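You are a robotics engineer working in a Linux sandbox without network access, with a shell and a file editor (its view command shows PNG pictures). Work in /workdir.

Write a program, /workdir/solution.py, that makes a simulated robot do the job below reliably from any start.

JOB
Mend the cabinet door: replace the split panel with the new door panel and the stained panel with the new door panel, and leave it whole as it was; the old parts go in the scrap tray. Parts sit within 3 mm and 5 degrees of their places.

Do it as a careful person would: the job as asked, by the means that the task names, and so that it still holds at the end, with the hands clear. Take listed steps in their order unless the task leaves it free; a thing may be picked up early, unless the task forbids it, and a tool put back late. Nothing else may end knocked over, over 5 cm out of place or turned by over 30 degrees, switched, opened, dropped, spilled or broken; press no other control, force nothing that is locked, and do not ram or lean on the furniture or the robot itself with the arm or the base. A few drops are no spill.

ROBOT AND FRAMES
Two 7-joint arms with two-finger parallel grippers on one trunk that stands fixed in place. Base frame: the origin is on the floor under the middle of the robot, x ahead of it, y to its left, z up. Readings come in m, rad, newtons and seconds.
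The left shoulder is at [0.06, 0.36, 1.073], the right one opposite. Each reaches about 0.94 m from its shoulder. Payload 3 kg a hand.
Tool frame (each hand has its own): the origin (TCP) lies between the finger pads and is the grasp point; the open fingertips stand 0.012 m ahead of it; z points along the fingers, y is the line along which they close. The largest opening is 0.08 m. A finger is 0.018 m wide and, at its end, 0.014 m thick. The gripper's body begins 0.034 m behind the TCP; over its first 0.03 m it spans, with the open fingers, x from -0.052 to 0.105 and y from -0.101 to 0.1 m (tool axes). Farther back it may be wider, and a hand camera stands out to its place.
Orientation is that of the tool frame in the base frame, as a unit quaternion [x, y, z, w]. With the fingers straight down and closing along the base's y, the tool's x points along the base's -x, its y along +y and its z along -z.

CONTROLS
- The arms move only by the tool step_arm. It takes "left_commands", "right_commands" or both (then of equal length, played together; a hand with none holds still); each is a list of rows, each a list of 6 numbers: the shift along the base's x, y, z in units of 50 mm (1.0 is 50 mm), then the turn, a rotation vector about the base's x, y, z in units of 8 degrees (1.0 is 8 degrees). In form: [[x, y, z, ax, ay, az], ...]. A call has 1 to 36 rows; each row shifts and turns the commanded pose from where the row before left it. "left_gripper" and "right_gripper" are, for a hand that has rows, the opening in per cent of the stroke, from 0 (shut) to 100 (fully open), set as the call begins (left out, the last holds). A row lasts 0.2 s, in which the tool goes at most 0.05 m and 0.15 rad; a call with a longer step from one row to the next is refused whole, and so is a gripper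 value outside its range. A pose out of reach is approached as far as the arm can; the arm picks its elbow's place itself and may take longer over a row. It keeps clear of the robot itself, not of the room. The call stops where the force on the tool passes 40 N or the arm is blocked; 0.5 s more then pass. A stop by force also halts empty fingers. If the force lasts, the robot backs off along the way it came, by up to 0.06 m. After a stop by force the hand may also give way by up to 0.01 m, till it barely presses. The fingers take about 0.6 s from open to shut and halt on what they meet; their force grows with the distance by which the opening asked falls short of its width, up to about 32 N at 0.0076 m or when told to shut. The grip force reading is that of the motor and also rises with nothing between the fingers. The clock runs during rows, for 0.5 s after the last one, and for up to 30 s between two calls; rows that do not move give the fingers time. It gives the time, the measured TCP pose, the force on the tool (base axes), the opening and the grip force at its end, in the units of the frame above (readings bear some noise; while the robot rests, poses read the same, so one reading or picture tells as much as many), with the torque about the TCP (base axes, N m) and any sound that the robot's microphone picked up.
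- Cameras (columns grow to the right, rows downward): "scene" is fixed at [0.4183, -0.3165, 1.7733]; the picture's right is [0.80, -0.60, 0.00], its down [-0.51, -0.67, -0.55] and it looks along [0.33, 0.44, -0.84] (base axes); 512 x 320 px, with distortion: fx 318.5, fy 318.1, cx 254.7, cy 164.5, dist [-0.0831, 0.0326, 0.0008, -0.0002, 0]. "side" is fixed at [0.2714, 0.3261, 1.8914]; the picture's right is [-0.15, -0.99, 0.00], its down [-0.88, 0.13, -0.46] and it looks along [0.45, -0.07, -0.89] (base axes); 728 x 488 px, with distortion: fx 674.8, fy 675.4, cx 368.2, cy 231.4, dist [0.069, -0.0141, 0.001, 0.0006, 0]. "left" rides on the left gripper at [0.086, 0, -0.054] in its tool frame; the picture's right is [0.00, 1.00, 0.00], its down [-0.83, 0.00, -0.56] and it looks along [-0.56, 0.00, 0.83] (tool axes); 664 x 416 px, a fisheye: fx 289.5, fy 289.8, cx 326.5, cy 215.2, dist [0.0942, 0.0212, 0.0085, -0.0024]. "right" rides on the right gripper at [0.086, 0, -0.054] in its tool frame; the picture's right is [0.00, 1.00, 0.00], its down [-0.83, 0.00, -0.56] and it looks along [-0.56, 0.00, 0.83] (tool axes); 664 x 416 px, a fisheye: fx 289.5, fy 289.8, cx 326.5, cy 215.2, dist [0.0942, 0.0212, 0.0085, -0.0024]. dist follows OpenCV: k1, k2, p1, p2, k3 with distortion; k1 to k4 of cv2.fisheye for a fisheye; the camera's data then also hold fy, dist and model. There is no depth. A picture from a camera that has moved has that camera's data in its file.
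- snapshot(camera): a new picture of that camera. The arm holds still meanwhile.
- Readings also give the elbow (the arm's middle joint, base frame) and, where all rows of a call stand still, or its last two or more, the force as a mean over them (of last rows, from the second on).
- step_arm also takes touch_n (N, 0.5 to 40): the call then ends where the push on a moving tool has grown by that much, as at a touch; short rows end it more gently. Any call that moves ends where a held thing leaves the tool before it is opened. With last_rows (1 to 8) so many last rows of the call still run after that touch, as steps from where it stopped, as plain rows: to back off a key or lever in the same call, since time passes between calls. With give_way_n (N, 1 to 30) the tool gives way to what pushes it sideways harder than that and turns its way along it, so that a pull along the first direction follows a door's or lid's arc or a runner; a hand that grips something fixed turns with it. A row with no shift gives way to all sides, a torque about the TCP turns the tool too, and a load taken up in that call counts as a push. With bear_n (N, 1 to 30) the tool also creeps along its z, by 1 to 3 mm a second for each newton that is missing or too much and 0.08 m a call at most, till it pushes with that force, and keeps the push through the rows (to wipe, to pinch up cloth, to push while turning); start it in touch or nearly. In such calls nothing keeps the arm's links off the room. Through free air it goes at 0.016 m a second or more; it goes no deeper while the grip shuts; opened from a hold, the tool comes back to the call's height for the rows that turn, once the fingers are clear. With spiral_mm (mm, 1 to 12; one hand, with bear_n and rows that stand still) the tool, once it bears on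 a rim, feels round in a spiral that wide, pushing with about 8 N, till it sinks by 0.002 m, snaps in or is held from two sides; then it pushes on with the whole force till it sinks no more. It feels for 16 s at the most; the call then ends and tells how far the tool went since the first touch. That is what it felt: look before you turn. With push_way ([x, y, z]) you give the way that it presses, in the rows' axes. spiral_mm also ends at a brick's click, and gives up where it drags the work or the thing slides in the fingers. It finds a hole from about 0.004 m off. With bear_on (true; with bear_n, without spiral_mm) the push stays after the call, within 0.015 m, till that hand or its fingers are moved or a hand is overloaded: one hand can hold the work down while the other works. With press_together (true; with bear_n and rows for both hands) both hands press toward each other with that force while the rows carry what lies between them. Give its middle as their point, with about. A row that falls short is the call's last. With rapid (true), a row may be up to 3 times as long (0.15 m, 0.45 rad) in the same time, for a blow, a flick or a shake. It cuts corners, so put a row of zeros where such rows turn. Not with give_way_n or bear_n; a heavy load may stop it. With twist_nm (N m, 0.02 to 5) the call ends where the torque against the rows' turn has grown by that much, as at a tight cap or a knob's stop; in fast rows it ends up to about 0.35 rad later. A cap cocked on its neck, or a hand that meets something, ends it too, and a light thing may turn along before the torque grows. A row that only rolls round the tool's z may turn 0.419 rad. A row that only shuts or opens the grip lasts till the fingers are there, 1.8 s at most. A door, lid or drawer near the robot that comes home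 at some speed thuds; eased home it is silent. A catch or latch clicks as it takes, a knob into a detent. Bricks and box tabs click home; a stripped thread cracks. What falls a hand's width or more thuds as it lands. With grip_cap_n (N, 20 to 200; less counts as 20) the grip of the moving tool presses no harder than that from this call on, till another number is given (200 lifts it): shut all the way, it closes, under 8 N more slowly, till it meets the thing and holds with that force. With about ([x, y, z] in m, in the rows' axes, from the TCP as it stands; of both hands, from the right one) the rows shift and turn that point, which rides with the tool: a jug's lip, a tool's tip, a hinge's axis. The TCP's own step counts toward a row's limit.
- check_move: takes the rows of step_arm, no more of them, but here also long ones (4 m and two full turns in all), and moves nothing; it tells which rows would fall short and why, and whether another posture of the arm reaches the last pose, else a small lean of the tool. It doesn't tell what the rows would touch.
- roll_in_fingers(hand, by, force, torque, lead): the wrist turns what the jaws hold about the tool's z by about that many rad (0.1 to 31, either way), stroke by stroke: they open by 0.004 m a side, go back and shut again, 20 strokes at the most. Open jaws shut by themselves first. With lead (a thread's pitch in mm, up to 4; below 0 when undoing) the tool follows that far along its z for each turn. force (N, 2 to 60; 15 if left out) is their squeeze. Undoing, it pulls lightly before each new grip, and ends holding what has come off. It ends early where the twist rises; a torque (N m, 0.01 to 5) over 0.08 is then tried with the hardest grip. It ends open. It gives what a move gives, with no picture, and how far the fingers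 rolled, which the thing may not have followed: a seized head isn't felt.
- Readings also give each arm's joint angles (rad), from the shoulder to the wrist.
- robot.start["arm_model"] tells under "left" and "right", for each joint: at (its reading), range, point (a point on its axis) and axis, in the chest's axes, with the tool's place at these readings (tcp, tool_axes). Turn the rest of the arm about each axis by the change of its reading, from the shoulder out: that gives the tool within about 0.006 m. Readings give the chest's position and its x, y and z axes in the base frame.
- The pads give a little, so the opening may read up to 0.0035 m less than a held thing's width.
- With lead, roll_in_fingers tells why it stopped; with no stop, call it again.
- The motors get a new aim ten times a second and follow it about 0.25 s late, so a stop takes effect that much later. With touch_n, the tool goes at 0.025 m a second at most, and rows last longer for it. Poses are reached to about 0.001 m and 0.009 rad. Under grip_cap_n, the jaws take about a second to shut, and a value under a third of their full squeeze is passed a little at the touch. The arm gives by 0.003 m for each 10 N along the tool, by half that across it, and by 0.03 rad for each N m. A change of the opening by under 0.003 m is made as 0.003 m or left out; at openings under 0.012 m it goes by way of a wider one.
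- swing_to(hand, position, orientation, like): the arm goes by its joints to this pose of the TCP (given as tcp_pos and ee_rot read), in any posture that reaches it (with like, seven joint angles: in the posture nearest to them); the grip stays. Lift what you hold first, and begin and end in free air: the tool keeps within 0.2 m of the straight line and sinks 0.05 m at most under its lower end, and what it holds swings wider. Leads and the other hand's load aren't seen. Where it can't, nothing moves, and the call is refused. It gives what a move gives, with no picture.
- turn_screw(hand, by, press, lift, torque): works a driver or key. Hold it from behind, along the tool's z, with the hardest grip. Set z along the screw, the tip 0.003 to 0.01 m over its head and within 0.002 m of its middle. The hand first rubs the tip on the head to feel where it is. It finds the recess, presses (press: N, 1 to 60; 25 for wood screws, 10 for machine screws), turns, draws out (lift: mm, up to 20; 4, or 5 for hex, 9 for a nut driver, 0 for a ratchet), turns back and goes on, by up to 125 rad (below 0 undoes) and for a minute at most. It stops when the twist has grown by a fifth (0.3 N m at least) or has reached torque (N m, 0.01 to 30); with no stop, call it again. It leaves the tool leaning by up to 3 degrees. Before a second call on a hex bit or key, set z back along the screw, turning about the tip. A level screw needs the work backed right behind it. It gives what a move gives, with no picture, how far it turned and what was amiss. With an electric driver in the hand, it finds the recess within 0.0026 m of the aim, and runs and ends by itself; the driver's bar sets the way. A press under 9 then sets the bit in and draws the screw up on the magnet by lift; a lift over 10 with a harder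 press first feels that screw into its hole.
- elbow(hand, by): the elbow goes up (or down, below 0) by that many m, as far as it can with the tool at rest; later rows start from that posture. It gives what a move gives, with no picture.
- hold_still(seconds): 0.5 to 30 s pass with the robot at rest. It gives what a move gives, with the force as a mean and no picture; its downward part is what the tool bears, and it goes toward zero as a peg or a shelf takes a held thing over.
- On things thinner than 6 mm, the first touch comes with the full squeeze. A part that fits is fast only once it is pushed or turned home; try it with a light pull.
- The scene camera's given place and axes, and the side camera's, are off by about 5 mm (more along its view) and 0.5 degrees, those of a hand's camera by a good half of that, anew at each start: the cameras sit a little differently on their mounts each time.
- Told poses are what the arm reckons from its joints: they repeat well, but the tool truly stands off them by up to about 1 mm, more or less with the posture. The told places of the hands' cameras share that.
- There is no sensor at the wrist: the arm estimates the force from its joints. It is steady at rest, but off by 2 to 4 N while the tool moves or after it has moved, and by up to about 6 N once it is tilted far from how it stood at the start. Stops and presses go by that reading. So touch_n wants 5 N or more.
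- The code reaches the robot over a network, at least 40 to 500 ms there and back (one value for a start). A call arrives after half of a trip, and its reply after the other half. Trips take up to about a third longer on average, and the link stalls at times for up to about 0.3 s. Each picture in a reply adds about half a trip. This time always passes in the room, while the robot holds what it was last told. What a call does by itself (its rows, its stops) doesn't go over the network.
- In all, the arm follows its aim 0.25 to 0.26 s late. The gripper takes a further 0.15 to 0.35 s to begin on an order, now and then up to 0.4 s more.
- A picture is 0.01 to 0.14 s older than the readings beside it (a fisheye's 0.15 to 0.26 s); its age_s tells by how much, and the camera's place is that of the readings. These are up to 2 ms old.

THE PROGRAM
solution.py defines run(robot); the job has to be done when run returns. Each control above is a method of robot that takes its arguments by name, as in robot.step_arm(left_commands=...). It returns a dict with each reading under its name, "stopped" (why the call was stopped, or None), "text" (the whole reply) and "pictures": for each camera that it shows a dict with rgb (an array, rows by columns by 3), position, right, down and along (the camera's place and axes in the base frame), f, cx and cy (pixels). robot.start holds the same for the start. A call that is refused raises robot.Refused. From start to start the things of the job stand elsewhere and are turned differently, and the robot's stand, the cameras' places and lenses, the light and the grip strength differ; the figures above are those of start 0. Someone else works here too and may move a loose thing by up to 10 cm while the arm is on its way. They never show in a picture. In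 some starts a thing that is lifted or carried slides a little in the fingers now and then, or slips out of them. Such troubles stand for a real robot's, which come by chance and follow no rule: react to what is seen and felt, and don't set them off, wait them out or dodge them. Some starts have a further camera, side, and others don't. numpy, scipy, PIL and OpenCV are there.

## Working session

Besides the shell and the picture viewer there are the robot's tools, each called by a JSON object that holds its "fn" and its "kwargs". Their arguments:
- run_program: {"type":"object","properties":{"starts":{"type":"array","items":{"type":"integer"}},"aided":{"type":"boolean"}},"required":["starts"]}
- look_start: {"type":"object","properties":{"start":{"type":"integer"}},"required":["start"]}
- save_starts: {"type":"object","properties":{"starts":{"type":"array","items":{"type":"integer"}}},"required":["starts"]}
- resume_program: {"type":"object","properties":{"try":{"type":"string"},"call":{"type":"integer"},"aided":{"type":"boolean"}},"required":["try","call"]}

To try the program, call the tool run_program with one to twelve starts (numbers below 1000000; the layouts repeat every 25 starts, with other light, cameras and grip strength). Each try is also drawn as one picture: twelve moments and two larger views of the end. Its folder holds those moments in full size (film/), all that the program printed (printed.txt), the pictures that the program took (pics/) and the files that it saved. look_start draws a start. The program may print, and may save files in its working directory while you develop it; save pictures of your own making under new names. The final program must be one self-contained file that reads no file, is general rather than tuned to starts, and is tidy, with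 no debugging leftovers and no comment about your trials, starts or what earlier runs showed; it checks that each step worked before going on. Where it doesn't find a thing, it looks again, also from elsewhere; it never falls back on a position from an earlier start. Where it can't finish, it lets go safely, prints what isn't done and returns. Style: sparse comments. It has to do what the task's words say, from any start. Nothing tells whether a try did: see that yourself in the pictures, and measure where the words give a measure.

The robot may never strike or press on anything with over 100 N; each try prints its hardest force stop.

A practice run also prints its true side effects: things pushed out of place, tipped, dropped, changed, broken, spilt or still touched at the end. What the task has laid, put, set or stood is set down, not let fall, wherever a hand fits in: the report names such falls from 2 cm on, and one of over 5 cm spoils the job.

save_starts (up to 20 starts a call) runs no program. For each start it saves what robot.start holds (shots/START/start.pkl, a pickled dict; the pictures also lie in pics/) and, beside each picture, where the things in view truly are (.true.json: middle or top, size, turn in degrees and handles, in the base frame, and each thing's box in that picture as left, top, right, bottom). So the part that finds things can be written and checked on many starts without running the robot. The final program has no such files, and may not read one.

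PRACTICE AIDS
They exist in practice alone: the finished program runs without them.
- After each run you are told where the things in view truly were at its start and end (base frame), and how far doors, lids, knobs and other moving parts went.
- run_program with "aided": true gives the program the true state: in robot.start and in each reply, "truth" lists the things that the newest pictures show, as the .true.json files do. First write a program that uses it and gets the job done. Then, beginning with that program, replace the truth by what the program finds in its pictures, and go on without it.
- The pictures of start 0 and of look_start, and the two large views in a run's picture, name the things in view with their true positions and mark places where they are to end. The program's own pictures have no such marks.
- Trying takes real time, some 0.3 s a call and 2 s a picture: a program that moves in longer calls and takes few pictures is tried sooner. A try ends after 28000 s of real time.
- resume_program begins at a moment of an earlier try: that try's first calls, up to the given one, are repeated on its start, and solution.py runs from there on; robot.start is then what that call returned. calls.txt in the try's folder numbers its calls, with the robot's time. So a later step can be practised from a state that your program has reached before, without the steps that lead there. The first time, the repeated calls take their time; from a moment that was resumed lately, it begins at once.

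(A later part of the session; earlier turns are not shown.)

```bash
cd /workdir && cat src/d_scene.py
```

```text
# ---------------------------------------------------------------- the bench as seen

ALONG = turn("z", -90) @ DOWN
MOUNT_SPREAD = (3, 3, 4, 0.4, 0.4, 0.4)


def share(tally):
    matched, seen = np.sum(tally, 0)
    return matched / (seen + 10)


def best_fit(thing, poses, fitter, enough=1.0):
    """Fit a thing from each of some poses, and leave it where the fit scored best. Gives that score."""
    best = 0, thing.pose
    for tried, thing.pose in enumerate(poses, 1):
        best = max(best, (fitter(), thing.pose), key=lambda found: found[0])
        if best[0] > enough - 0.002 * tried:
            break
    score, thing.pose = best
    return score


class Scene:
    """What stands on the bench, kept up to date from pictures, and the moves among it."""

    def __init__(self, robot):
        self.cell = Cell(robot)
        self.arm, self.eye = self.cell.left, self.cell.right
        self.door = np.eye(4)
        self.frame = Thing(FRAME, np.eye(4))
        self.rail = Thing(RAIL, RAIL_SEAT, self.frame)
        self.pegs = [Thing(PEG, seat, self.frame) for seat in PEG_SEATS]
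        self.panels = [Thing(PANEL, seat, self.frame) for seat in PANEL_SEATS]
        self.things = [self.frame, Thing(JIG, np.eye(4), self.frame), self.rail, *self.pegs, *self.panels]
        self.tray, self.stand = Thing(TRAY, np.eye(4)), Thing(STAND, np.eye(4))
        self.spares = [Thing(PANEL, seat, self.stand) for seat in STAND_SEATS]
        self.held, self.held_gap = None, 0
        self.clutter = self.brink = np.zeros((0, 3))

    @property
    def bench(self):
        return level(self.door) @ shift(z=TABLE_Z)

    def without(self, *things):
        return [t for t in self.things if t not in things]

    # Moving

    def room_at(self, tool, gap, ignore=()):
        """The gap between the scene and the hand at a pose."""
        return room(self.arm.body(tool, gap), self.without(self.held, *ignore) + [Thing(BENCH, self.bench)])

    def room_for(self, part, pose):
        return room([Thing(part.solids, pose)], self.without(part))

    def clear_height(self, part, pose, margin=0.02):
        """How far a part has to rise from a pose to be clear of everything."""
        return next((z for z in np.arange(margin, 0.25, 0.005) if self.room_for(part, raised(pose, z)) > margin), 0.25)

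    def go(self, goal, opening=None):
        """Take the hand and its load to a goal, by the lowest way that is clear."""
        arm, start = self.arm, self.arm.aim

        def spare(tool):
            hand = self.room_at(tool, max(arm.gap, opening or 0))
            return min(hand, self.room_for(self.held, tool @ self.held.local) - 0.01) if self.held else hand

        def clear(first, last, ends):
            poses = arm.route(first, [last])
            between = (blend(a, b, k) for a, b in zip(poses, poses[1:])
                       for k in np.linspace(0, 1, int(np.dot(apart(a, b), (70, 0.15))) + 2))
            return all(spare(T) > min([0.015] + [gap - 0.002 + 0.2 * apart(T, end)[0] for gap, end in ends]) for T in between)

        path = [goal]
        if not clear(start, goal, [(spare(T), T) for T in (start, goal)]):
            for z in np.arange(max(start[2, 3], goal[2, 3]), max(start[2, 3], goal[2, 3], 1.12) + 0.001, 0.015):
                path = [raised(start, z - start[2, 3]), raised(goal, z - goal[2, 3]), goal]
                if clear(*path[:2], []):
                    break
        arrived = arm.travel(*path, opening=opening)
        if not arrived:
            arm.move(raised(arm.aim, 0.03), pace=0.01)
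        self.check_grip()
        if not arrived:
            raise Miss("the arm did not get where it was sent")

    def work_with(self, arm):
        if arm is not self.arm:
            self.go(self.arm.park, 0.08)
            self.arm, self.eye = arm, self.arm

    def check_grip(self):
        part = self.held
        if part and self.arm.gap < 0.003:
            self.lose(part)
            raise Miss("a part slipped out of the fingers")
        if part and part.solids is PANEL and self.arm.gap < 0.008 < self.held_gap:
            part.pose = raised(part.pose, -0.025)  # It has slid till it hangs by its thin rim.
            self.held_gap = self.arm.gap

    def lose(self, part):
        part.rest_on(None)
        self.held, self.things = None, self.without(part)

    # Seeing

    def door_pairs(self, views):
        return [(v, t) for v in views for t in [self.frame] + [self.rail] * (self.rail.base is self.frame)]

    def look(self):
        """A picture from the working hand, with the door's pose refreshed from it."""
        view = self.arm.look()
        self.frame.pose = self.door
        fit(self.door_pairs([view]), {self.frame: (0.8, 0.8, 0.4, 0, 0.1, 0.1)}, self.things, (4, 3, 2))
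        return view

    def look_at_front(self, y=0.0, distance=0.12):
        self.go(self.door @ shift(-distance, y, 0.16) @ turn("y", -30) @ DOWN, 0.08)
        return self.look()

    def find_door(self):
        spots = mesh((0.55, 0.91, 25), (-0.1, 0.65, 51), (0.78, 0.9, 9))
        for x, y, yaw in (0.55, 0.3, 0), (0.45, 0.15, 0), (0.45, 0.45, 0), (0.5, 0.3, -25):
            if self.arm.travel(shift(x, y, 1.08) @ turn("z", yaw) @ DOWN, opening=0.08):
                view = self.arm.look()
                for self.frame.pose in search([view], [], DOOR_PATTERN, spots, turns(range(-30, 31, 10)), (15, 15, 15, 0, 0, 10)):
                    tally = fit(self.door_pairs([view]), {self.frame: (15, 15, 15, 0, 0, 3)}, self.things, (16, 12, 8, 5, 3, 2))
                    if share(tally) > 0.55:
                        return view
        raise Trouble("the door was not found")

    def calibrate(self):
        """Fit the door and the cameras' mounts to views from several sides."""
        arm, eye = self.arm, self.eye
        eye.travel(eye.park)
        views = [self.find_door()]
        for place in (shift(-0.12, 0, 0.16) @ turn("y", -30) @ DOWN, shift(-0.05, -0.08, 0.17) @ turn("z", 70) @ DOWN,
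                      shift(0, 0, 0.17) @ ALONG, shift(-0.05, 0.08, 0.17) @ turn("z", -70) @ DOWN, None):
            pairs = self.door_pairs(views) + [(views[0], finger) for finger in views[0].hands[:2]]
            tally = fit(pairs, {self.frame: (8, 8, 8, 0, 0, 2), arm.mount: MOUNT_SPREAD}, self.things, (14, 10, 6, 4, 3, 2))
            self.door = self.frame.pose
            if place is not None:
                self.go(self.door @ place)
                views.append(arm.look())
        note('calib', round(share(tally), 2))
        if share(tally) < 0.6:
            raise Miss("the door does not look as it should")
        views.append(eye.look())
        fit([(views[-1], t) for t in [self.frame, self.rail] + views[-1].hands[:2]], {eye.mount: MOUNT_SPREAD},
            self.things, (16, 12, 8, 5, 3, 2))
        return views

    def riders(self, thing):
        return [thing] + [t for t in self.spares if t.base is thing]

    def match(self, thing, views, spread=(8, 8, 0.5, 0, 0, 6)):
        """Fit a thing from where it is thought to be (spread in base axes); how well its outline bears that out."""
        base, foot, riders = thing.base, Thing([], shift(*thing.pose[:3, 3])), self.riders(thing)
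        thing.rest_on(foot)
        tally = fit([(v, t) for v in views for t in riders], {foot: spread}, self.without(*riders) + riders, (12, 8, 5, 3, 2, 2))
        thing.rest_on(base)
        return share(tally)

    def berths(self, part):
        """Poses that a dropped part may have fallen into, where its colour alone does not give it away."""
        door = self.frame.pose
        if part.solids is PEG:
            return [door @ PEG_SEATS[self.pegs.index(part)] @ shift(-out) for out in (0, 0.005, 0.01, 0.015)]
        if part.solids is RAIL:
            return [raised(door @ RAIL_SEAT, z) for z in (0, 0.02, 0.04)]
        poses = [raised(door @ seat, z) for seat, z in product(PANEL_SEATS, (0, 0.05, 0.1))]
        poses += [self.stand.pose @ seat @ shift(y=y) for seat, y in product(STAND_SEATS, (-0.015, 0, 0.015))]
        if part in self.panels:
            poses += [self.tray.pose @ shift(x, y, 0.014) @ turn("z", yaw) @ turn("y", 90)
                      for x, y, yaw in product((-0.024, 0, 0.024), (-0.048, -0.024, 0, 0.024, 0.048), range(0, 180, 30))]
        return [pose for pose in poses if room([Thing(PANEL, pose)], [t for t in self.without(part) if t.solids is PANEL
                                                                      and t.base is not self.tray]) > 0]

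    def locate(self, thing, views):
        """Search the views for a thing. False leaves its pose as it was."""
        before, others = thing.pose, self.without(*self.riders(thing))
        pattern, rotations, spread, twists = next(how for solids, *how in SEARCHES if solids is thing.solids)
        step, floor, tumbles = spread[0] / 1000, self.bench[2, 3], spread[2] > 0
        spots = lattice(np.arange(0.52, 0.94, step), np.arange(-0.35, 0.85, step),
                        floor + (np.arange(0.006, 0.21, step) if tumbles else 0))
        if thing.solids is PEG:
            drops = cast(np.array([0, 0, 1000]), unit(spots - [0, 0, 1000]), [t for t in others if t.solids in (JIG, TRAY, STAND)])[0]
            spots[:, 2] = np.maximum(floor, 1000 - drops) + PEG_REST
        guesses = [pose @ twist for pose in search(views, others, pattern, spots, rotations, spread) for twist in twists]
        guesses += self.berths(thing) if thing not in (self.tray, self.stand) else []
        score = best_fit(thing, guesses, lambda: self.match(thing, views, (8, 8, 8, 8, 8, 8) if tumbles else (8, 8, 0.5, 0, 0, 6)))
        note('locate', thing.solids[0].colour, len(views), round(score, 2), mm(thing.pose))
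        if score < 0.55:
            thing.pose = before
        return score >= 0.55

    def hunt(self, thing):
        """Look for a thing from one place after another, beginning where it was last seen."""
        last = np.clip(carry(inv(self.bench), thing.pose[:3, 3])[1], -0.25, 0.3)
        self.things, views = self.without(*self.riders(thing)), []
        for x, y, yaw in [(-0.1, last, 0), (-0.08, last - 0.1, 70), (-0.05, last + 0.05, -80), (0.05, 0.8 * last, -90),
                          (-0.1, 0.28, 0), (0.03, 0.3, -90), (-0.1, 0, 0), (0.03, -0.12, -90), (-0.1, -0.28, 0)]:
            self.go(self.bench @ shift(x, y, 0.3) @ turn("z", yaw) @ DOWN, None if self.held else 0.08)
            views.append(self.look())
            if (len(views) > 2 or thing.solids not in (RAIL, PANEL)) and self.locate(thing, views):
                self.things += self.riders(thing)
                return self.map_clutter(views)
        raise Trouble("a part is nowhere to be seen")

    def map_clutter(self, views):
        """Note where the bench ends, and where something unknown stands on it."""
        across = np.arange(-0.8, 0.8, 0.015)
        spots = carry(self.bench, lattice(np.arange(BENCH_EDGE + 0.02, 0.4, 0.015), across, 0)).reshape(-1, len(across), 3)
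        exposed, bare = np.zeros((2, *spots.shape[:2]), bool)
        for view in views:
            pixels = view.project(spots)
            u, v = np.moveaxis(np.clip(pixels.round(), 0, view.size - 1).astype(int), -1, 0)
            exposed |= view.covers(pixels) & np.isinf(minimum_filter(view.backdrop(self.things)[0], 7)[v // 3, u // 3])
            bare |= view.covers(pixels) & (view.map("bench")[v, u] > 0.3)
        beyond = bare.sum(0) < 0.25 * exposed.sum(0)
        self.brink = np.r_[spots[:, beyond].reshape(-1, 3), carry(self.bench, lattice(BENCH_EDGE, across, 0))]
        self.clutter = np.concatenate([spots[exposed & ~bare & ~beyond] + [0, 0, z] for z in (0.006, 0.04, 0.08)])

    def find(self, thing):
        if thing not in self.things:
            self.hunt(thing)

    def approach(self, thing, hover):
        """Go to hover(), a pose and an opening that depend on the thing, till a picture from there confirms the thing."""
        for _ in range(4):
            before = thing.pose
            self.go(*hover())
            view = self.look()
            score = 1 if thing is self.frame else self.match(thing, [view])
            distance, angle = apart(before, thing.pose)
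            note('match', thing.solids[0].colour, round(score, 2), round(distance * 1000, 1), round(angle, 1))
            if score < 0.58:
                self.hunt(thing)
            elif distance < 0.008 and angle < 9:
                return view
        raise Miss("a part does not stay where it was seen")

    def survey(self, attempt):
        """Find the door, the stand and the tray."""
        self.things = self.without(self.tray, *self.riders(self.stand))
        views = self.calibrate()
        self.go(self.bench @ shift(-0.05, 0.29, 0.29) @ DOWN)
        above_stand = self.look()
        for thing, seen_in, side in (self.stand, [views[0], above_stand], 0.3), (self.tray, [views[0], views[3], views[-1]], -0.35):
            thing.pose = self.bench @ shift(y=side)
            if self.locate(thing, seen_in):
                self.things += self.riders(thing)
            self.find(thing)

    def gauge(self, views):
        """Measure how the held part sits in the fingers; how well the last view bears that out."""
        part, start, tool = self.held, self.held.pose, self.arm.pose
        if part.solids is PEG:
            spread, guesses = (3, 0.4, 3, 0, 6, 0.7), lattice(0, (0, 0.003), (0, -12, 12))
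        else:
            pinched = abs(part.local[1, :3]) > 0.7
            spread = np.r_[np.where(pinched, 0.3, 6), np.where(pinched, 5, 0.4)]
            guesses = lattice((0, -0.014, 0.014, -0.028, 0.028), (0, 0.01, -0.01, 0.02), (0, -8, 8, -20, 20, -35, 35))
        poses = [tool @ shift(aside, 0, out) @ turn("y", tip) @ inv(tool) @ start
                 for aside, out, tip in sorted(guesses, key=lambda g: np.dot(abs(g), (1, 0.5, 0.001)))]
        score = best_fit(part, poses, lambda: share(fit([(v, part) for v in views], {part: spread}, self.things, (7, 5, 3, 2, 2))[-1:]), 0.75)
        note('gauge', round(score, 2), mm(inv(start) @ part.pose))
        if score < 0.4:
            part.pose = start
        return score >= 0.4

    def inspect(self, attempt):
        """Measure the held part against the door, with the other hand's camera in front."""
        height = self.held.pose[2, 3] - self.door[2, 3] + 0.115
        y, yaw = (-0.12, 25) if self.arm.pose[2, 2] < -0.5 else (-0.28, 50)
        place = shift(-0.18, y - 0.03 * (attempt % 2), height) @ turn("z", yaw) @ turn("y", -35) @ DOWN
        self.eye.travel(level(self.door) @ place)
        views = [self.look(), self.eye.look()]
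        self.eye.travel(self.eye.park)
        self.arm.update()
        self.check_grip()
        self.arm.pose = views[0].tool
        fit([(views[1], t) for t in [self.frame] + views[1].hands[:2]], {self.eye.mount: (1.5, 1.5, 1.5, 0.3, 0.3, 0.3)}, self.things)
        if not self.gauge(views):
            raise Miss("the held part cannot be made out")
```

```bash
cd /workdir && cat src/e_hand.py
```

```text
# ---------------------------------------------------------------- handling

FINGERTIP = 0.0135
SPARE = 0.022
PEG_GRIP = shift(-0.0125, 0, 0.003) @ DOWN


def grips_from_top(top, width, depths, offsets, tilts):
    """Grips on the faces of an upright part, as (tool pose, width), the deepest and straightest first."""
    def cost(choice):
        depth, offset, tilt, yaw = choice
        return -250 * depth + 50 * abs(offset) + abs(tilt - 0.1) / 15 + yaw / 400

    return [(turn("z", yaw) @ shift(0, offset, top - depth) @ turn("x", tilt) @ ALONG, width)
            for depth, offset, tilt, yaw in sorted(product(depths, offsets, tilts, (0, 180)), key=cost)]


def peg_grip(yaw, tilt):
    """A grip on a lying peg. A slanting one squares the peg up as the fingers shut."""
    slant, tip = abs(np.sin(np.radians(yaw))), np.radians(tilt)
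    x, width = (-0.0125, 0.0148) if slant < 0.1 else (-0.009, 0.023) if slant < 0.9 else (0.0005, 0.04)
    return shift(x, 0, FINGERTIP * np.cos(tip) + 0.009 * abs(np.sin(tip)) - PEG_REST) @ turn("z", yaw) @ turn("y", tilt) @ DOWN, width


PEG_GRIPS = [peg_grip(yaw, tilt) for tilt in (0, -30, 30, -45, 45) for yaw in (0, 180, 90, -90, 30, -30, 150, -150, 50, -50, 130, -130)]
EDGE_GRIPS = [(turn("y", 90) @ grip, width) for grip, width in grips_from_top(0.0105, 0.041, [0.007], (0, 0.015, -0.015), [0])]
RAIL_GRIPS = grips_from_top(0.0205, 0.021, (0.025, 0.018, 0.012), (0, 0.03, -0.03), (0, 20, -20)) + EDGE_GRIPS
PANEL_GRIPS = grips_from_top(PANEL_HALF[2], 0.012, (0.027, 0.023, 0.018, 0.012), (0, 0.012, -0.012, 0.02, -0.02), (0, 12, 20, -12))


class Handler(Scene):
    """Picking parts up and putting them down."""

    def suits(self, tool, gap, ignore=(), stretch=0.71, margin=0.001):
        return all(self.arm.reaches(T, stretch) and self.room_at(T, gap, ignore) > margin
                   for T in (tool, tool @ shift(z=-0.02), tool @ shift(z=-0.05)))

    def facings(self, part, seat, grip, width, margin=0.001):
        """The ways round in which a grip lets the hand take a part to its seat."""
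        seat = raised(self.door @ seat, 0.04 * (width > 0.03))  # Under a rail's edge a finger needs room.
        return [T for T in turns((0, 180)) if self.suits(seat @ T @ grip, width + SPARE, [part], margin=margin)]

    def choose(self, part, seat=None):
        """The best grip, if any, that is clear and within reach where the part lies, and at its seat if one is given."""
        if part.solids is PEG:
            if part.base is self.frame:
                return PEG_GRIP, 0.0145
            grips = PEG_GRIPS
        else:
            grips = RAIL_GRIPS if part.solids is RAIL else PANEL_GRIPS
            twins = turns((0, 180), "x", (0, 180) if part.solids is PANEL else (0,))
            part.pose = max((part.pose @ twin for twin in twins), key=lambda T: 4 * T[2, 2] - 2 * T[0, 2] + T[0, 0] + T[2, 0])
        for (stretch, margin), (grip, width) in product(((0.69, 0.004), (0.708, 0.004), (0.708, 0.002)), grips):
            if (self.suits(part.pose @ grip, width + SPARE, [part], stretch, 0.002)
                    and (seat is None or self.facings(part, seat, grip, width, margin))):
                return grip, width
        return None

    def grasp(self, part, seat=None):
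        def plan():
            choice = self.choose(part, seat)
            if not choice:
                raise Miss("a part lies where the fingers cannot take it")
            return choice

        def hover():
            grip, width = plan()
            return part.pose @ grip @ shift(z=-0.065), width + SPARE

        arm = self.arm
        self.find(part)
        view = self.approach(part.base or part, hover)
        if part.base is self.stand and share(fit([(view, part)], {part: (0.7, 5, 0.5, 0, 0.7, 0.7)}, self.things)) < 0.35:
            self.lose(part)
            raise Miss("a new panel is not in the stand")
        if part.base is self.frame and part.solids is PEG:
            self.standing_out(part, view)
        grip, width = plan()
        tool = part.pose @ grip
        note('grip', mm(grip @ inv(ALONG)), width)
        arm.travel(tool @ shift(z=-0.04), pace=0.01, opening=width + SPARE)
        if arm.move(tool, pace=0.004, touch_n=9):
            if abs(arm.grip(0) - width) < 0.003:
                part.base, part.local, self.held, self.held_gap = arm, inv(grip), part, arm.gap
                return
            if arm.gap < 0.003:
                self.lose(part)
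        arm.grip(width + SPARE)
        arm.travel(tool @ shift(z=-0.065), pace=0.01)
        raise Miss("the fingers missed the part")

    def pick(self, part, seat=None):
        """Have a part in the hand, clear of everything."""
        if self.held is not part:
            self.grasp(part, seat)
            if not self.shove(raised(part.pose, self.clear_height(part, part.pose)), pace=0.006):
                raise Miss("a part caught as it was lifted")

    def shove(self, *goals, **options):
        """Move the held part through some poses. True if nothing stopped it."""
        done = self.arm.move(*[goal @ inv(self.held.local) for goal in goals], **options)
        self.check_grip()
        return done

    def bring(self, goal):
        local = self.held.local
        self.go(goal @ inv(local))
        if self.held.local is not local:
            self.go(goal @ inv(self.held.local))

    def let_go(self, base=None):
        self.held.rest_on(base)
        self.held = None
        self.arm.grip(self.arm.gap + SPARE)
        self.arm.travel(self.arm.aim @ shift(z=-0.06), pace=0.01)

    def resting_places(self, part):
        if part.solids is PANEL:
            return [self.stand.pose @ seat @ T for T in turns((0, 180)) for seat in STAND_SEATS]
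        if part.solids is RAIL:
            stance = shift(z=0.021) if self.arm.gap < 0.03 else shift(z=0.0105) @ turn("y", -90)
            return [self.bench @ shift(-0.123, y) @ T @ stance for T in turns((0, 180)) for y in (0, -0.03, 0.03, -0.06, 0.06, -0.09, 0.09)]
        side = SIDES[self.pegs.index(part)]
        return [self.bench @ shift(x, side * y, PEG_REST) for x in (-0.08, -0.122) for y in (0.12, 0.08, 0.16, 0.05, 0.2)]

    def set_down(self):
        """Put the held part on the first of its resting places that is free."""
        part, arm = self.held, self.arm

        def tool_at(place):
            tool = place @ inv(part.local)
            return raised(tool, max(0, self.bench[2, 3] + FINGERTIP - tool[2, 3]))

        for place in self.resting_places(part):
            if self.room_for(part, place) < (0.0005 if part.solids is PANEL else 0.004) or not self.suits(tool_at(place), arm.gap + SPARE):
                continue
            above = raised(place, self.clear_height(part, place))
            self.bring(above)
            if part.solids is not PANEL:
                self.gauge([self.look()])
            tool = tool_at(place)
            if arm.move(above @ inv(part.local), raised(tool, 0.01), pace=0.005, touch_n=8):
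                arm.move(tool, pace=0.002, touch_n=7)
            self.check_grip()
            if arm.pose[2, 3] > tool[2, 3] + 0.004:
                self.shove(above, pace=0.005)
                continue
            self.let_go()
            part.pose = place
            score = self.match(part, [self.look()])
            note('match set', round(score, 2), mm(inv(place) @ part.pose))
            if score < 0.5:
                self.hunt(part)
            return
        raise Trouble("there is no free place to put a part down")

    def standing_out(self, peg, view):
        """How far a peg in the door stands out of its seat."""
        seat = PEG_SEATS[self.pegs.index(peg)]
        score = best_fit(peg, self.berths(peg), lambda: share(fit([(view, peg)], {peg: (3, 0, 0, 0, 0, 0)}, self.things)))
        note('peg out', round(score, 2), mm(inv(seat) @ peg.local)[0])
        if score < 0.3:
            self.lose(peg)
            raise Miss("a peg is not in its hole")
        return seat[0, 3] - peg.local[0, 3]

    def stand_down(self):
        """Put down whatever is held, and take the hand away."""
        arm = self.arm
        with suppress(Trouble):
            if self.held:
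                self.set_down()
        with suppress(Trouble):
            if self.held:
                arm.move(raised(arm.aim, self.bench[2, 3] - arm.aim[2, 3]), pace=0.004, touch_n=6)
                self.let_go()
            arm.travel(raised(arm.aim, max(0, 1.08 - arm.aim[2, 3])), pace=0.02)
```

```bash
cd /workdir && cat src/e2_fallen.py
```

```text
# ---------------------------------------------------------------- parts that have fallen flat

def leaning(y, z, degrees):
    return shift(0, y, z) @ turn("x", degrees) @ DOWN


# Tool poses over a lying panel. One finger holds a long edge down while the other prises the opposite edge up;
# then the hand rights itself, and the panel comes to stand between the fingers.
HINGE = shift(0, -0.043, -0.006)
PRISE = [HINGE @ turn("x", angle) @ inv(HINGE) @ leaning(0.006, 0.015, -3.3) for angle in np.linspace(0, 40, 8)]
RIGHT = [leaning(*step) for step in ((-0.025, 0.056, 39), (-0.03, 0.063, 35), (-0.033, 0.067, 25), (-0.035, 0.069, 12),
                                     (-0.036, 0.069, -2), (-0.034, 0.059, -6))]
SCOOPED = RIGHT[-1] @ shift(z=0.016) @ turn("x", 90) @ turn("y", 90)
PRESSES = [turn("z", yaw) @ shift(near, 0, height) @ turn("y", tilt) @ DOWN
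           for tilt, near, height in ((0, 0, 0.0105), (20, 0.008, 0.013), (32, 0.018, 0.0137)) for yaw in range(0, 360, 20)]


class Retriever(Handler):
    """Getting hold of parts that have fallen flat."""

    def thickness(self, part):
        return 0.012 if part.solids is PANEL else 0.021

    def stance(self, part):
        """The opening of the fingers as they press on a part."""
        return 0.04 if part.solids is PANEL else 0.012

    def inland(self, pose):
        """How far a pose lies from the bench's edges."""
        return np.linalg.norm((self.brink - pose[:3, 3])[:, :2], axis=1).min(initial=1)

    def footprint(self, pose):
        """Axes on the bench under a lying part, with x along the part's z."""
        pose = pose @ turn("z", 180 * (pose[2, 0] > 0)) @ turn("y", -90)
        return raised(level(pose), self.bench[2, 3] - pose[2, 3])

    def flattened(self, part, pose):
        return self.footprint(pose) @ shift(z=self.thickness(part) / 2) @ turn("y", 90)

    def free(self, arm, part, tool, gap, margin):
        """Whether a hand can work at a pose close to the bench."""
        if not (arm.reaches(tool, 0.712 - margin) and arm.reaches(raised(tool, 0.05), 0.712 - margin)):
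            return False
        body = arm.body(tool, gap)
        return room(body, self.without(part)) > margin and room_among(body, self.clutter) > margin

    def scoops(self, arm, panel, pose, margin):
        """The ways to scoop a lying panel up: the tool poses, and the panel's pose at their end."""
        for offset, edge, spin in product((0, 0.022, -0.022), turns((0, 180)), turns((0, 180))):
            axes = self.footprint(pose) @ edge
            path = [axes @ shift(offset) @ T @ spin for T in PRISE + RIGHT]
            if self.inland(axes @ HINGE) > 0.035 and all(self.free(arm, panel, path[k], gap, margin)
                                                         for k, gap in ((7, 0.06), (0, 0.08), (10, 0.02), (13, 0.02))):
                yield path, axes @ SCOOPED

    def takeable(self, arm, part, pose, margin):
        if part.solids is PANEL:
            return any(self.scoops(arm, part, pose, margin))
        return any(self.free(arm, part, self.flattened(part, pose) @ turn("z", 180) @ grip, width + SPARE, margin)
                   and self.facings(part, RAIL_SEAT, grip, width) for grip, width in EDGE_GRIPS)

    def pressing(self, part, pose, press):
        """The tool pose with the fingertips on the middle of a lying part."""
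        return raised(self.footprint(pose), pose[2, 3] - self.bench[2, 3] + self.thickness(part) / 2) @ press

    def way_out(self, part, arms):
        """An arm, and the shortest way over the bench to where the part lies flat and that arm can take it."""
        start, flat = part.pose, self.lies_flat(part)
        step, twists = (0.015, (-1, 0, 1)) if part.solids is PANEL else (0.01, (0,))
        queue, ways = [(2 * k, (k, 0, 0, 0), None, -1) for k in range(len(arms))], {None: []}
        while queue:
            cost, node, parent, least = heappop(queue)
            if node in ways:
                continue
            arm, (k, x, y, twist) = arms[node[0]], node
            pose = shift(*start[:3, 3] + [step * x, step * y, 0]) @ turn("z", 15 * twist) @ shift(*-start[:3, 3]) @ start
            gap = min(self.room_for(part, pose), room_among([Thing(part.solids, pose)], self.clutter))
            if gap < least or self.inland(pose) < min(self.inland(start), 0.025 if part.solids is RAIL else 0.045):
                continue
            ways[node] = ways[parent] + [pose]
            if not any(self.free(arm, part, self.pressing(part, pose, press), self.stance(part), 0.004) for press in PRESSES):
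                continue
            if parent and (self.takeable(arm, part, pose, 0.007) if flat else self.room_for(part, self.flattened(part, pose)) > 0.006):
                return arm, ways[node]
            for dx, dy, turned in product((-1, 0, 1), (-1, 0, 1), twists):
                if abs(twist + turned) < 7:
                    heappush(queue, (cost + np.linalg.norm((dx, dy, turned)), (k, x + dx, y + dy, twist + turned), node,
                                     min(0.004, gap - 0.0005)))
        raise Trouble("a fallen part is out of reach")

    def lies_flat(self, part):
        return abs(part.pose[2, 0]) > 0.99 and part.pose[2, 3] < self.bench[2, 3] + self.thickness(part) / 2 + 0.005

    def drag(self, part, arm, way):
        """Press on a lying part and slide it as far along its way as one hold allows."""
        def stretch(press):
            return list(takewhile(lambda tool: self.free(arm, part, tool, self.stance(part), 0.004),
                                  (self.pressing(part, pose, press) for pose in way)))

        press = max(PRESSES, key=lambda press: len(stretch(press)))
        path = stretch(press)
        note('locate drag', arm.name, len(way), len(path), mm(inv(DOWN) @ press), mm(self.footprint(way[0])), mm(self.footprint(way[len(path) - 1])))
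        self.work_with(arm)
        self.approach(part, lambda: (raised(self.pressing(part, part.pose, press), 0.05), self.stance(part)))
        first = self.pressing(part, part.pose, press)
        if apart(first, path[0])[0] > 0.015:
            return
        arm.travel(raised(first, 0.015), pace=0.01)
        arm.move(raised(first, -0.006), pace=0.002, touch_n=7)
        before, under = self.flattened(part, part.pose), inv(arm.pose)
        arm.move(*[raised(tool, arm.aim[2, 3] - tool[2, 3]) for tool in path[1:]], pace=0.006, wait=1, bear_n=10, push_way=[0, 0, -1])
        after, arm.aim = self.flattened(part, arm.pose @ under @ before), arm.pose
        arm.travel(raised(arm.aim, 0.05), pace=0.01)
        view = self.look()
        lagging = [blend(after, before, lag) for lag in (0, 0.15, 0.3, 0.6)]
        guesses = lagging + [shift(*after[:3, 3] - T[:3, 3]) @ T for T in lagging[1:]]
        if best_fit(part, guesses, lambda: self.match(part, [view], (8, 8, 2, 3, 3, 8)), 0.75) < 0.58:
            self.hunt(part)

    def scoop(self, panel, arm):
        """Raise a lying panel on to a long edge, and take it by the other one."""
        def plan():
            for margin in 0.006, 0.003, 0.001:
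                for found in self.scoops(arm, panel, panel.pose, margin):
                    return found
            raise Miss("there is no room to scoop a panel up")

        self.work_with(arm)
        self.approach(panel, lambda: (raised(plan()[0][0], 0.05), 0.08))
        path, standing = plan()
        note('locate scoop', arm.name, mm(path[0]))
        arm.travel(raised(path[0], 0.02), pace=0.01, grip_cap_n=20)
        if (arm.move(path[0], pace=0.002, wait=1) and arm.move(opening=0, wait=6)
                and arm.move(*path[1:len(PRISE)], pace=0.002) and arm.gap > 0.02):
            arm.move(*path[len(PRISE):-1], pace=0.0015, wait=1)
        if 0.003 < arm.gap < 0.02:
            arm.grip(0.022)
            arm.move(path[-1], pace=0.003)
            arm.move(opening=0, wait=5, grip_cap_n=200)
            if abs(arm.gap - 0.012) < 0.003:
                panel.base, panel.local, self.held, self.held_gap = arm, inv(path[-1]) @ standing, panel, arm.gap
                self.shove(raised(panel.pose, 0.03), pace=0.006)
                return
        arm.move(opening=0.08, wait=4, grip_cap_n=200)
        arm.travel(raised(arm.aim, 0.05), pace=0.01)
        raise Miss("a lying panel did not come up")

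    def crosswise(self):
        """Whether the held panel is held by a long edge."""
        return abs(self.held.local[2, 1]) > 0.8

    def swings(self, panel, seat):
        """Tool poses that stand a panel on its long edge near the bench's front, and then go round to its short edge."""
        spots = [self.bench @ shift(BENCH_EDGE + 0.075, y) @ turn("z", yaw) for y in np.arange(0.44, -0.3, -0.03) for yaw in (0, 180)]
        for spot, (grip, width), twin in product(spots, PANEL_GRIPS, turns((0, 180), "x", (0, 180))):
            held = inv(panel.local @ twin)
            pose = spot @ shift(z=PANEL_HALF[1]) @ turn("z", 90) @ turn("x", -90 * np.sign(held[1, 2]))
            first, last = pose @ held, pose @ grip
            corner = shift(*last[:3, 3] - first[:3, 3]) @ first
            if (held[0, 1] * grip[0, 1] > 0 and last[2, 3] - pose[2, 3] > 0.019 and grip[2, 3] > 0.031 and last[0, 2] > 0.7 and last[2, 2] < 0.01
                    and self.room_for(panel, pose) > 0.02 and self.facings(panel, seat, grip, width, 0.003)
                    and all(self.suits(T, 0.022, stretch=0.7, margin=0.004) for T in (first, blend(corner, last, 0.5), last))):
                yield first, corner, last, grip

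    def turn_upright(self, panel, seat):
        for first, corner, last, grip in self.swings(panel, seat):
            note('locate swing', mm(first), mm(last), mm(grip @ inv(ALONG)))
            self.go(raised(first, 0.02))
            self.arm.move(raised(first, -0.008), pace=0.002, touch_n=6)
            self.check_grip()
            self.arm.grip(0.02)
            self.arm.move(corner, pace=0.005)
            self.arm.travel(last)
            self.arm.grip(0)
            panel.local, self.held_gap = inv(grip), self.arm.gap
            self.shove(raised(panel.pose, 0.04), pace=0.006)
            return
        raise Trouble("there is no free place to turn a panel round")

    def find_groove(self, rail):
        """Tell a lying rail's lower edge by the notches beside its tenons."""
        vote = 0
        for end in SIDES:
            hovers = [self.footprint(rail.pose) @ shift(0, end * 0.13, z) @ T @ DOWN for z in (0.08, 0.14, 0.22) for T in turns((0, 180))]
            for tool in [T for T in hovers if self.suits(T, 0.08, margin=0.01)][:1]:
                self.go(tool, 0.08)
                view = self.look()
                self.match(rail, [view])
                red = 2 * cv2.resize(view.map("red"), None, None, 1, 1)[1::3, 1::3] - 1
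                for sign, twin in zip(SIDES, turns([0], "x", (0, 180))):
                    shown = view.backdrop(self.without(rail) + [Thing(RAIL, rail.pose @ twin)])[1] == "red"
                    vote += sign * np.sum(red * shown[:red.shape[0], :red.shape[1]])
                note('locate groove', round(vote, 1))
        rail.pose = rail.pose @ turn("x", 180 * (vote < 0))

    def retrieve(self, part, seat):
        """Scoop a fallen panel up, or bring a fallen rail to where it can be gripped."""
        arms = [self.cell.left] + [self.cell.right] * (part in self.panels)
        for _ in range(8):
            if self.lies_flat(part):
                part.pose = self.flattened(part, part.pose)
            if part.solids is RAIL and abs(part.pose[2, 2]) < 0.7:
                self.find_groove(part)
            elif part.solids is RAIL:
                part.pose = part.pose @ turn("x", 180 * (part.pose[2, 2] < 0))
            if self.choose(part, seat):
                return
            for arm in arms:
                if part.solids is PANEL and self.lies_flat(part) and self.takeable(arm, part, part.pose, 0.003):
                    return self.scoop(part, arm)
            self.drag(part, *self.way_out(part, arms))

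    def pick(self, part, seat=None):
        self.find(part)
        if part.base is None and part.solids is not PEG:
            self.retrieve(part, seat)
        super().pick(part, seat)
        if part in self.spares and self.crosswise():
            self.turn_upright(part, seat)
```

```bash
cd /workdir && cat src/f_job.py
```

```text
# ---------------------------------------------------------------- the job

LEAN = 30
SWAY = (0.0012, 0, 0), (0, 0.0012, 0)
MARKED = 0.03


class Job(Retriever):
    def persist(self, step, *arguments):
        """Carry a step out, from wherever an earlier attempt left things."""
        for attempt in range(8):
            try:
                if not self.held:
                    self.work_with(self.cell.left)
                return step(*arguments, attempt)
            except Miss as miss:
                note('MISS', step.__name__, miss)
                last = miss
        raise Trouble(last)

    def aside(self, attempt):
        """A different small offset for each attempt at a narrow fit."""
        return 0.0012 * np.array([(0, 0), (0.5, -1), (-0.5, 1), (0, 0), (-1, -0.5), (1, 0.5), (0, -2), (0, 2)][attempt])

    def find_damage(self, attempt):
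        """The seats of the split and the stained panel."""
        view = self.look_at_front((0, 0.04, -0.04)[attempt % 3])
        marks = [marking(view, panel) for panel in self.panels]
        note('marks', np.round(marks, 3), 'door', mm(self.door), 'mounts', mm(self.arm.mount.pose), mm(self.eye.mount.pose))
        sound, split, stained = np.argsort(marks)
        if not marks[sound] < MARKED < marks[split]:
            raise Miss("the damaged panels cannot be told from the sound one")
        return split, stained

    # Opening the door

    def in_hole(self, peg):
        if peg is not self.held:
            self.find(peg)
            x, y, z = carry(inv(self.frame.pose @ PEG_SEATS[self.pegs.index(peg)]), peg.pose[:3, 3])
            peg.rest_on(self.frame if x > -0.02 and np.hypot(y, z) < 0.006 else None)
        return peg.base is self.frame

    def draw_peg(self, peg, attempt):
        if self.in_hole(peg):
            self.grasp(peg)
            if not self.shove(self.door @ PEG_SEATS[self.pegs.index(peg)] @ shift(-0.032), pace=0.003):
                self.let_go(self.frame)
                raise Miss("a peg does not come out")
        self.pick(peg)
        self.set_down()

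    def lift_rail(self, attempt):
        self.find(self.rail)
        if self.held or self.rail.pose[2, 3] > self.bench[2, 3] + 0.07:
            self.pick(self.rail)
            self.set_down()

    def line_up(self, seat, attempt):
        """Bring the held part over its seat and measure it there. Gives its pose when seated, if the hand fits there."""
        part = self.held

        def fitting():
            return self.facings(part, seat, inv(part.local), self.arm.gap)

        facing = (fitting() + [np.eye(4)])[0]
        self.bring(raised(self.door @ seat @ facing, self.clear_height(part, self.door @ seat, 0.028)))
        self.inspect(attempt)
        if not any(np.allclose(T, facing) for T in fitting()):
            self.set_down()
            raise Miss("the part had shifted in the fingers")
        return self.frame.pose @ seat @ facing

    def scrap_places(self, half):
        """Where the foot of a panel with these half sizes can go in the tray, the best place first."""
        tray = self.tray.pose @ turn("z", 180 * (self.tray.pose[0, 0] < 0))
        taken = np.array([carry(inv(tray), p.pose[:3, 3])[1] for p in self.panels if p.base is self.tray])
        rows = sorted((0.047, 0, -0.047, 0.024, -0.024), key=lambda y: np.maximum(0, 0.09 - abs(y - taken)).sum())
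        for yaw, y, x in product((0, -10, -20, 10, 20), rows, (0.066, 0.058, 0.035)):
            foot = shift(x, y, TRAY_FLOOR + 0.012 * any(abs(y - taken) < 0.042 + half[1])) @ turn("z", yaw)
            if (abs(carry(foot, lattice((0, -2 * half[2] - 0.01), (-half[1], half[1]), 0))) < (0.082, 0.095, 1)).all():
                yield tray @ foot

    def lay_down_path(self, foot, local, height, low):
        """Tool poses: with the panel leaning on its foot, then as the open lower finger lets it sink."""
        path = [foot @ shift(z=0.002) @ turn("y", -LEAN) @ shift(z=height / 2) @ inv(local)]
        start = inv(foot) @ path[0]
        ledge = carry(start, [0, 0.04 * np.sign(-start[0, 1]), PAD_Z[0]])
        radius, first = np.hypot(ledge[0], ledge[2]), np.arctan2(-ledge[0], ledge[2])
        for angle in np.linspace(first, np.arccos(low / radius), 4)[1:]:
            path.append(foot @ shift(-radius * np.sin(angle) - ledge[0], 0, radius * np.cos(angle) - ledge[2]) @ start)
        pivot = foot @ shift(-radius * np.sin(angle), 0, radius * np.cos(angle))
        overhang = max(height - radius, 0)
        return path + [pivot @ shift(-0.013 - overhang, 0, 0.002) @ turn("y", 7) @ inv(pivot) @ path[-1]]

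    def scrap_plan(self):
        """The tool's path that lays the held panel in the tray, and where the panel will then lie."""
        twist = turn("x", 90 * self.crosswise())
        half = abs(twist[:3, :3]) @ PANEL_HALF
        local = min((self.held.local @ twist @ T for T in turns((0, 180), "x", (0, 180))), key=lambda T: T[2, 2] - self.arm.side * T[0, 1])
        for stretch, low, foot in product((0.7, 0.71), (0.029, 0.033, 0.04, 0.05), list(self.scrap_places(half))):
            path = self.lay_down_path(foot, local, 2 * half[2], low)
            if (all(self.arm.reaches(T, stretch) for T in path + [raised(path[0], 0.08)])
                    and all(self.room_at(T, 0.08, ignore=self.panels) > 0.002 for T in path)):
                note('locate scrap', low, mm(inv(self.tray.pose) @ foot), stretch)
                return path, foot @ shift(0.0145 - half[2], 0, PANEL_HALF[0]) @ turn("y", -90) @ twist
        raise Trouble("the scrap tray is out of reach")

    def in_tray(self, panel):
        self.find(panel)
        inside = panel is not self.held and (abs(carry(inv(self.tray.pose), panel.pose[:3, 3])) < (0.06, 0.08, 0.04)).all()
        if inside:
            panel.rest_on(self.tray)
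        return inside

    def scrap(self, index, attempt):
        panel, seat = self.panels[index], PANEL_SEATS[index]
        if self.in_tray(panel):
            return
        self.pick(panel)
        if not self.crosswise():
            self.bring(raised(self.door @ seat, self.clear_height(panel, self.door @ seat)))
            self.inspect(attempt)
            beside = raised(self.scrap_plan()[0][0], 0.08)
            self.go(shift(min(0, self.door[0, 3] - 0.065 - beside[0, 3])) @ beside)
        self.approach(self.tray, lambda: [raised(self.scrap_plan()[0][0], 0.08)])
        arm, (path, lying) = self.arm, self.scrap_plan()
        if arm.move(raised(path[0], 0.012), pace=0.01, touch_n=8):
            arm.move(path[0], pace=0.002, touch_n=6)
        self.check_grip()
        note('feed tray', round(1000 * (arm.pose[2, 3] - path[0][2, 3]), 1))
        if arm.pose[2, 3] > path[0][2, 3] + 0.03:
            arm.travel(raised(path[0], 0.08), pace=0.01)
            raise Miss("the panel does not come down in the tray")
        panel.rest_on(None)
        self.held = None
        for opening in 0.03, 0.055, 0.08:
            arm.move(opening=opening, wait=1)
        arm.move(*path[1:], pace=0.004, touch_n=10, wait=2)
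        arm.travel(raised(arm.aim, 0.09), pace=0.02)
        view = self.look()
        score = best_fit(panel, [shift(x) @ lying for x in (0, 0.01, -0.015)], lambda: self.match(panel, [view], (8, 8, 3, 5, 5, 6)), 0.75)
        note('match tray', round(score, 2), mm(inv(lying) @ panel.pose))
        if score < 0.45:
            self.lose(panel)
        if not self.in_tray(panel):
            raise Miss("an old panel is not in the tray")

    # Closing it

    def settle(self, seat, goal, height, slack):
        """Let go of the held part if it is down in its seat; otherwise take it out again."""
        part = self.held
        short = part.pose[2, 3] - goal[2, 3]
        note('feed short', round(short * 1000, 1))
        if short > slack:
            self.shove(raised(part.pose, height - short), pace=0.005)
            raise Miss("the part caught on its way in")
        if self.arm.gap > 0.03:  # The lower fingertip lets the rail down in front of the panels.
            self.arm.grip(self.arm.gap + 0.008)
            back = self.arm.aim @ shift(z=-0.014)
            self.arm.move(back, raised(back, -0.018), pace=0.003, touch_n=8)
        self.let_go(self.frame)
        part.local = seat

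    def seated(self, part, seat, view):
        """Whether a view of the door's front shows a part down in its seat."""
        score = best_fit(part, [self.frame.pose @ raised(seat, height) for height in (0, 0.007, 0.016)],
                         lambda: share(fit([(view, part)], {part: (0, 0.5, 4, 2, 0, 0)}, self.things)))
        distance, angle = apart(seat, part.local)
        note('seated', round(score, 2), mm(inv(seat) @ part.local))
        if score < 0.35:
            self.lose(part)
        return score >= 0.35 and distance < 0.0035 and angle < 3

    def fit_panel(self, panel, index, attempt):
        seat = PANEL_SEATS[index]
        self.pick(panel, seat)
        goal, side = self.line_up(seat, attempt), np.sign(seat[1, 3])
        # The panel's foot passes the stile's top, the muntins' tops and the end of the stile's slot.
        entries = [(0.149, 0.141, 0), (0.113, 0.106, 0.0003), (0.106, 0.098, -0.0008)] if side else [(0.113, 0.104, 0)]
        aim, path = shift(*self.aside(attempt)) @ goal, []
        for top, bottom, y in entries:
            path += [shift(0, side * y, top) @ aim] + wiggle(shift(0, side * y, top) @ aim, shift(0, side * y, bottom) @ aim, *SWAY)
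        self.arm.travel(raised(path[0], 0.005) @ inv(panel.local), pace=0.01)
        self.shove(*path, raised(aim, -0.0015), pace=0.003, touch_n=9)
        self.settle(seat, goal, entries[0][0] + 0.005, 0.0045)
        if not self.seated(panel, seat, self.look_at_front(seat[1, 3])):
            raise Miss("a new panel is not down in its seat")
        panel.local = seat

    def fit_rail(self, attempt):
        rail = self.rail
        self.pick(rail, RAIL_SEAT)
        goal = self.line_up(RAIL_SEAT, attempt)
        aim = shift(self.aside(attempt)[0]) @ self.frame.pose @ RAIL_SEAT
        facing, short = inv(self.frame.pose @ RAIL_SEAT) @ goal, 0.028 * (self.arm.gap > 0.03)

        def pose(y, height, tilt):
            return aim @ shift(0, y, height) @ turn("x", tilt) @ facing

        # One end goes in first and is drawn against its stile, which lines the other end up.
        self.arm.travel(pose(0.003, 0.059, 3) @ inv(rail.local), pace=0.01)
        if self.shove(*wiggle(pose(0.003, 0.055, 3), pose(0.003, 0.046, 3), *SWAY), pose(0.003, 0.042, 3), pace=0.002, touch_n=9):
            self.shove(pose(-0.0018, 0.042, 3), pace=0.0006, touch_n=6)
            y = carry(inv(aim), rail.pose[:3, 3])[1] - 0.0005
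            note('rail y', round(y * 1000, 1))
            self.shove(*wiggle(pose(y, 0.042, 3), pose(y, 0.035, 0), SWAY[0], (0, 0, 0)), pose(y + 0.0005, short - 0.0015, 0),
                       pace=0.002, touch_n=12)
        self.gauge([self.look()])
        self.settle(RAIL_SEAT, raised(goal, short), 0.06 - short, 0.002)
        if not self.seated(rail, RAIL_SEAT, self.look_at_front()):
            raise Miss("the rail is not down in its seat")
        rail.local = RAIL_SEAT

    def start_peg(self, peg):
        """Take a peg from the bench and push it into its hole as far as the grip will."""
        arm, seat = self.arm, PEG_SEATS[self.pegs.index(peg)]
        self.pick(peg)
        if apart(peg.local, inv(PEG_GRIP))[1] > 20:
            self.set_down()
            raise Miss("a peg had to be taken anew")
        self.bring(self.door @ seat @ shift(-0.036))
        self.gauge([self.look()])
        hole = self.frame.pose @ seat

        def depth():
            return carry(inv(hole), peg.pose[:3, 3])[0]

        def along(distance):
            return shift(*distance * hole[:3, 0]) @ peg.pose

        arm.travel(hole @ shift(-0.025) @ inv(peg.local), pace=0.006)
        self.shove(*wiggle(hole @ shift(-0.022), hole @ shift(-0.011), SWAY[1], (0, 0, 0.0012)), hole @ shift(-0.008), pace=0.002, touch_n=9)
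        for _ in range(2):
            if depth() < -0.0105:
                arm.move(wait=2, bear_n=9, spiral_mm=3, push_way=hole[:3, 0].tolist())
        self.check_grip()
        note('peg depth', round(depth() * 1000, 1))
        if depth() < -0.0115:
            self.shove(along(-0.032 - depth()), pace=0.004)
            raise Miss("a peg does not enter its hole")
        self.shove(along(0.003 - depth()), pace=0.0015, touch_n=12)
        note('snap', arm.heard("snap"))
        self.shove(along(-0.0015), pace=0.003)
        self.let_go(self.frame)

    def fit_peg(self, peg, attempt):
        arm, seat = self.arm, PEG_SEATS[self.pegs.index(peg)]
        if not self.in_hole(peg):
            self.start_peg(peg)
        above = raised(self.door @ seat @ PEG_GRIP, 0.055)
        self.go(above, 0.036)
        # The side of the shut fingers presses it home.
        home, back = self.frame.pose @ seat @ shift(-0.029, 0, 0.003), self.standing_out(peg, self.look()) + 0.008
        self.go(home @ shift(-back, 0, 0.03) @ DOWN, 0)
        if arm.move(home @ shift(-back) @ DOWN, pace=0.004, touch_n=8):
            arm.move(home @ shift(0.009) @ DOWN, pace=0.0015, touch_n=28)
            note('snap', arm.heard("snap"))
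        arm.travel(home @ shift(-back, 0, 0.01) @ DOWN, pace=0.005)
        self.go(above, 0.036)
        if self.standing_out(peg, self.look()) > 0.0015:
            raise Miss("a peg does not go home")

    def check_door(self, attempt):
        view = self.look_at_front((0, 0.04, -0.04)[attempt % 3], 0.14)
        marks = [marking(view, Thing(PANEL, self.frame.pose @ seat)) for seat in PANEL_SEATS]
        note('marks', np.round(marks, 3))
        if max(marks) > MARKED:
            raise Miss("a panel in the door does not look sound")

    def steps(self):
        """The job's steps, as (what it is, method, arguments)."""
        split, stained = self.persist(self.find_damage)
        first, second = sorted(self.spares, key=lambda p: p.pose[0, 3])
        return [("draw the first peg", self.draw_peg, self.pegs[0]),
                ("draw the second peg", self.draw_peg, self.pegs[1]),
                ("lift the rail off", self.lift_rail),
                ("scrap the split panel", self.scrap, split),
                ("fit the first new panel", self.fit_panel, first, split),
                ("scrap the stained panel", self.scrap, stained),
                ("fit the second new panel", self.fit_panel, second, stained),
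                ("put the rail back", self.fit_rail),
                ("put the first peg back", self.fit_peg, self.pegs[0]),
                ("put the second peg back", self.fit_peg, self.pegs[1]),
                ("check the door", self.check_door)]

    def mend(self):
        steps = [("find the parts and mend the door",)]
        try:
            self.persist(self.survey)
            steps = self.steps()
            while steps:
                self.persist(*steps[0][1:])
                steps.pop(0)
        except Trouble as trouble:
            self.stand_down()
            print(f"Stopped because {trouble}. Not done: {', '.join(step[0] for step in steps)}.")


def run(robot):
    Job(robot).mend()
```

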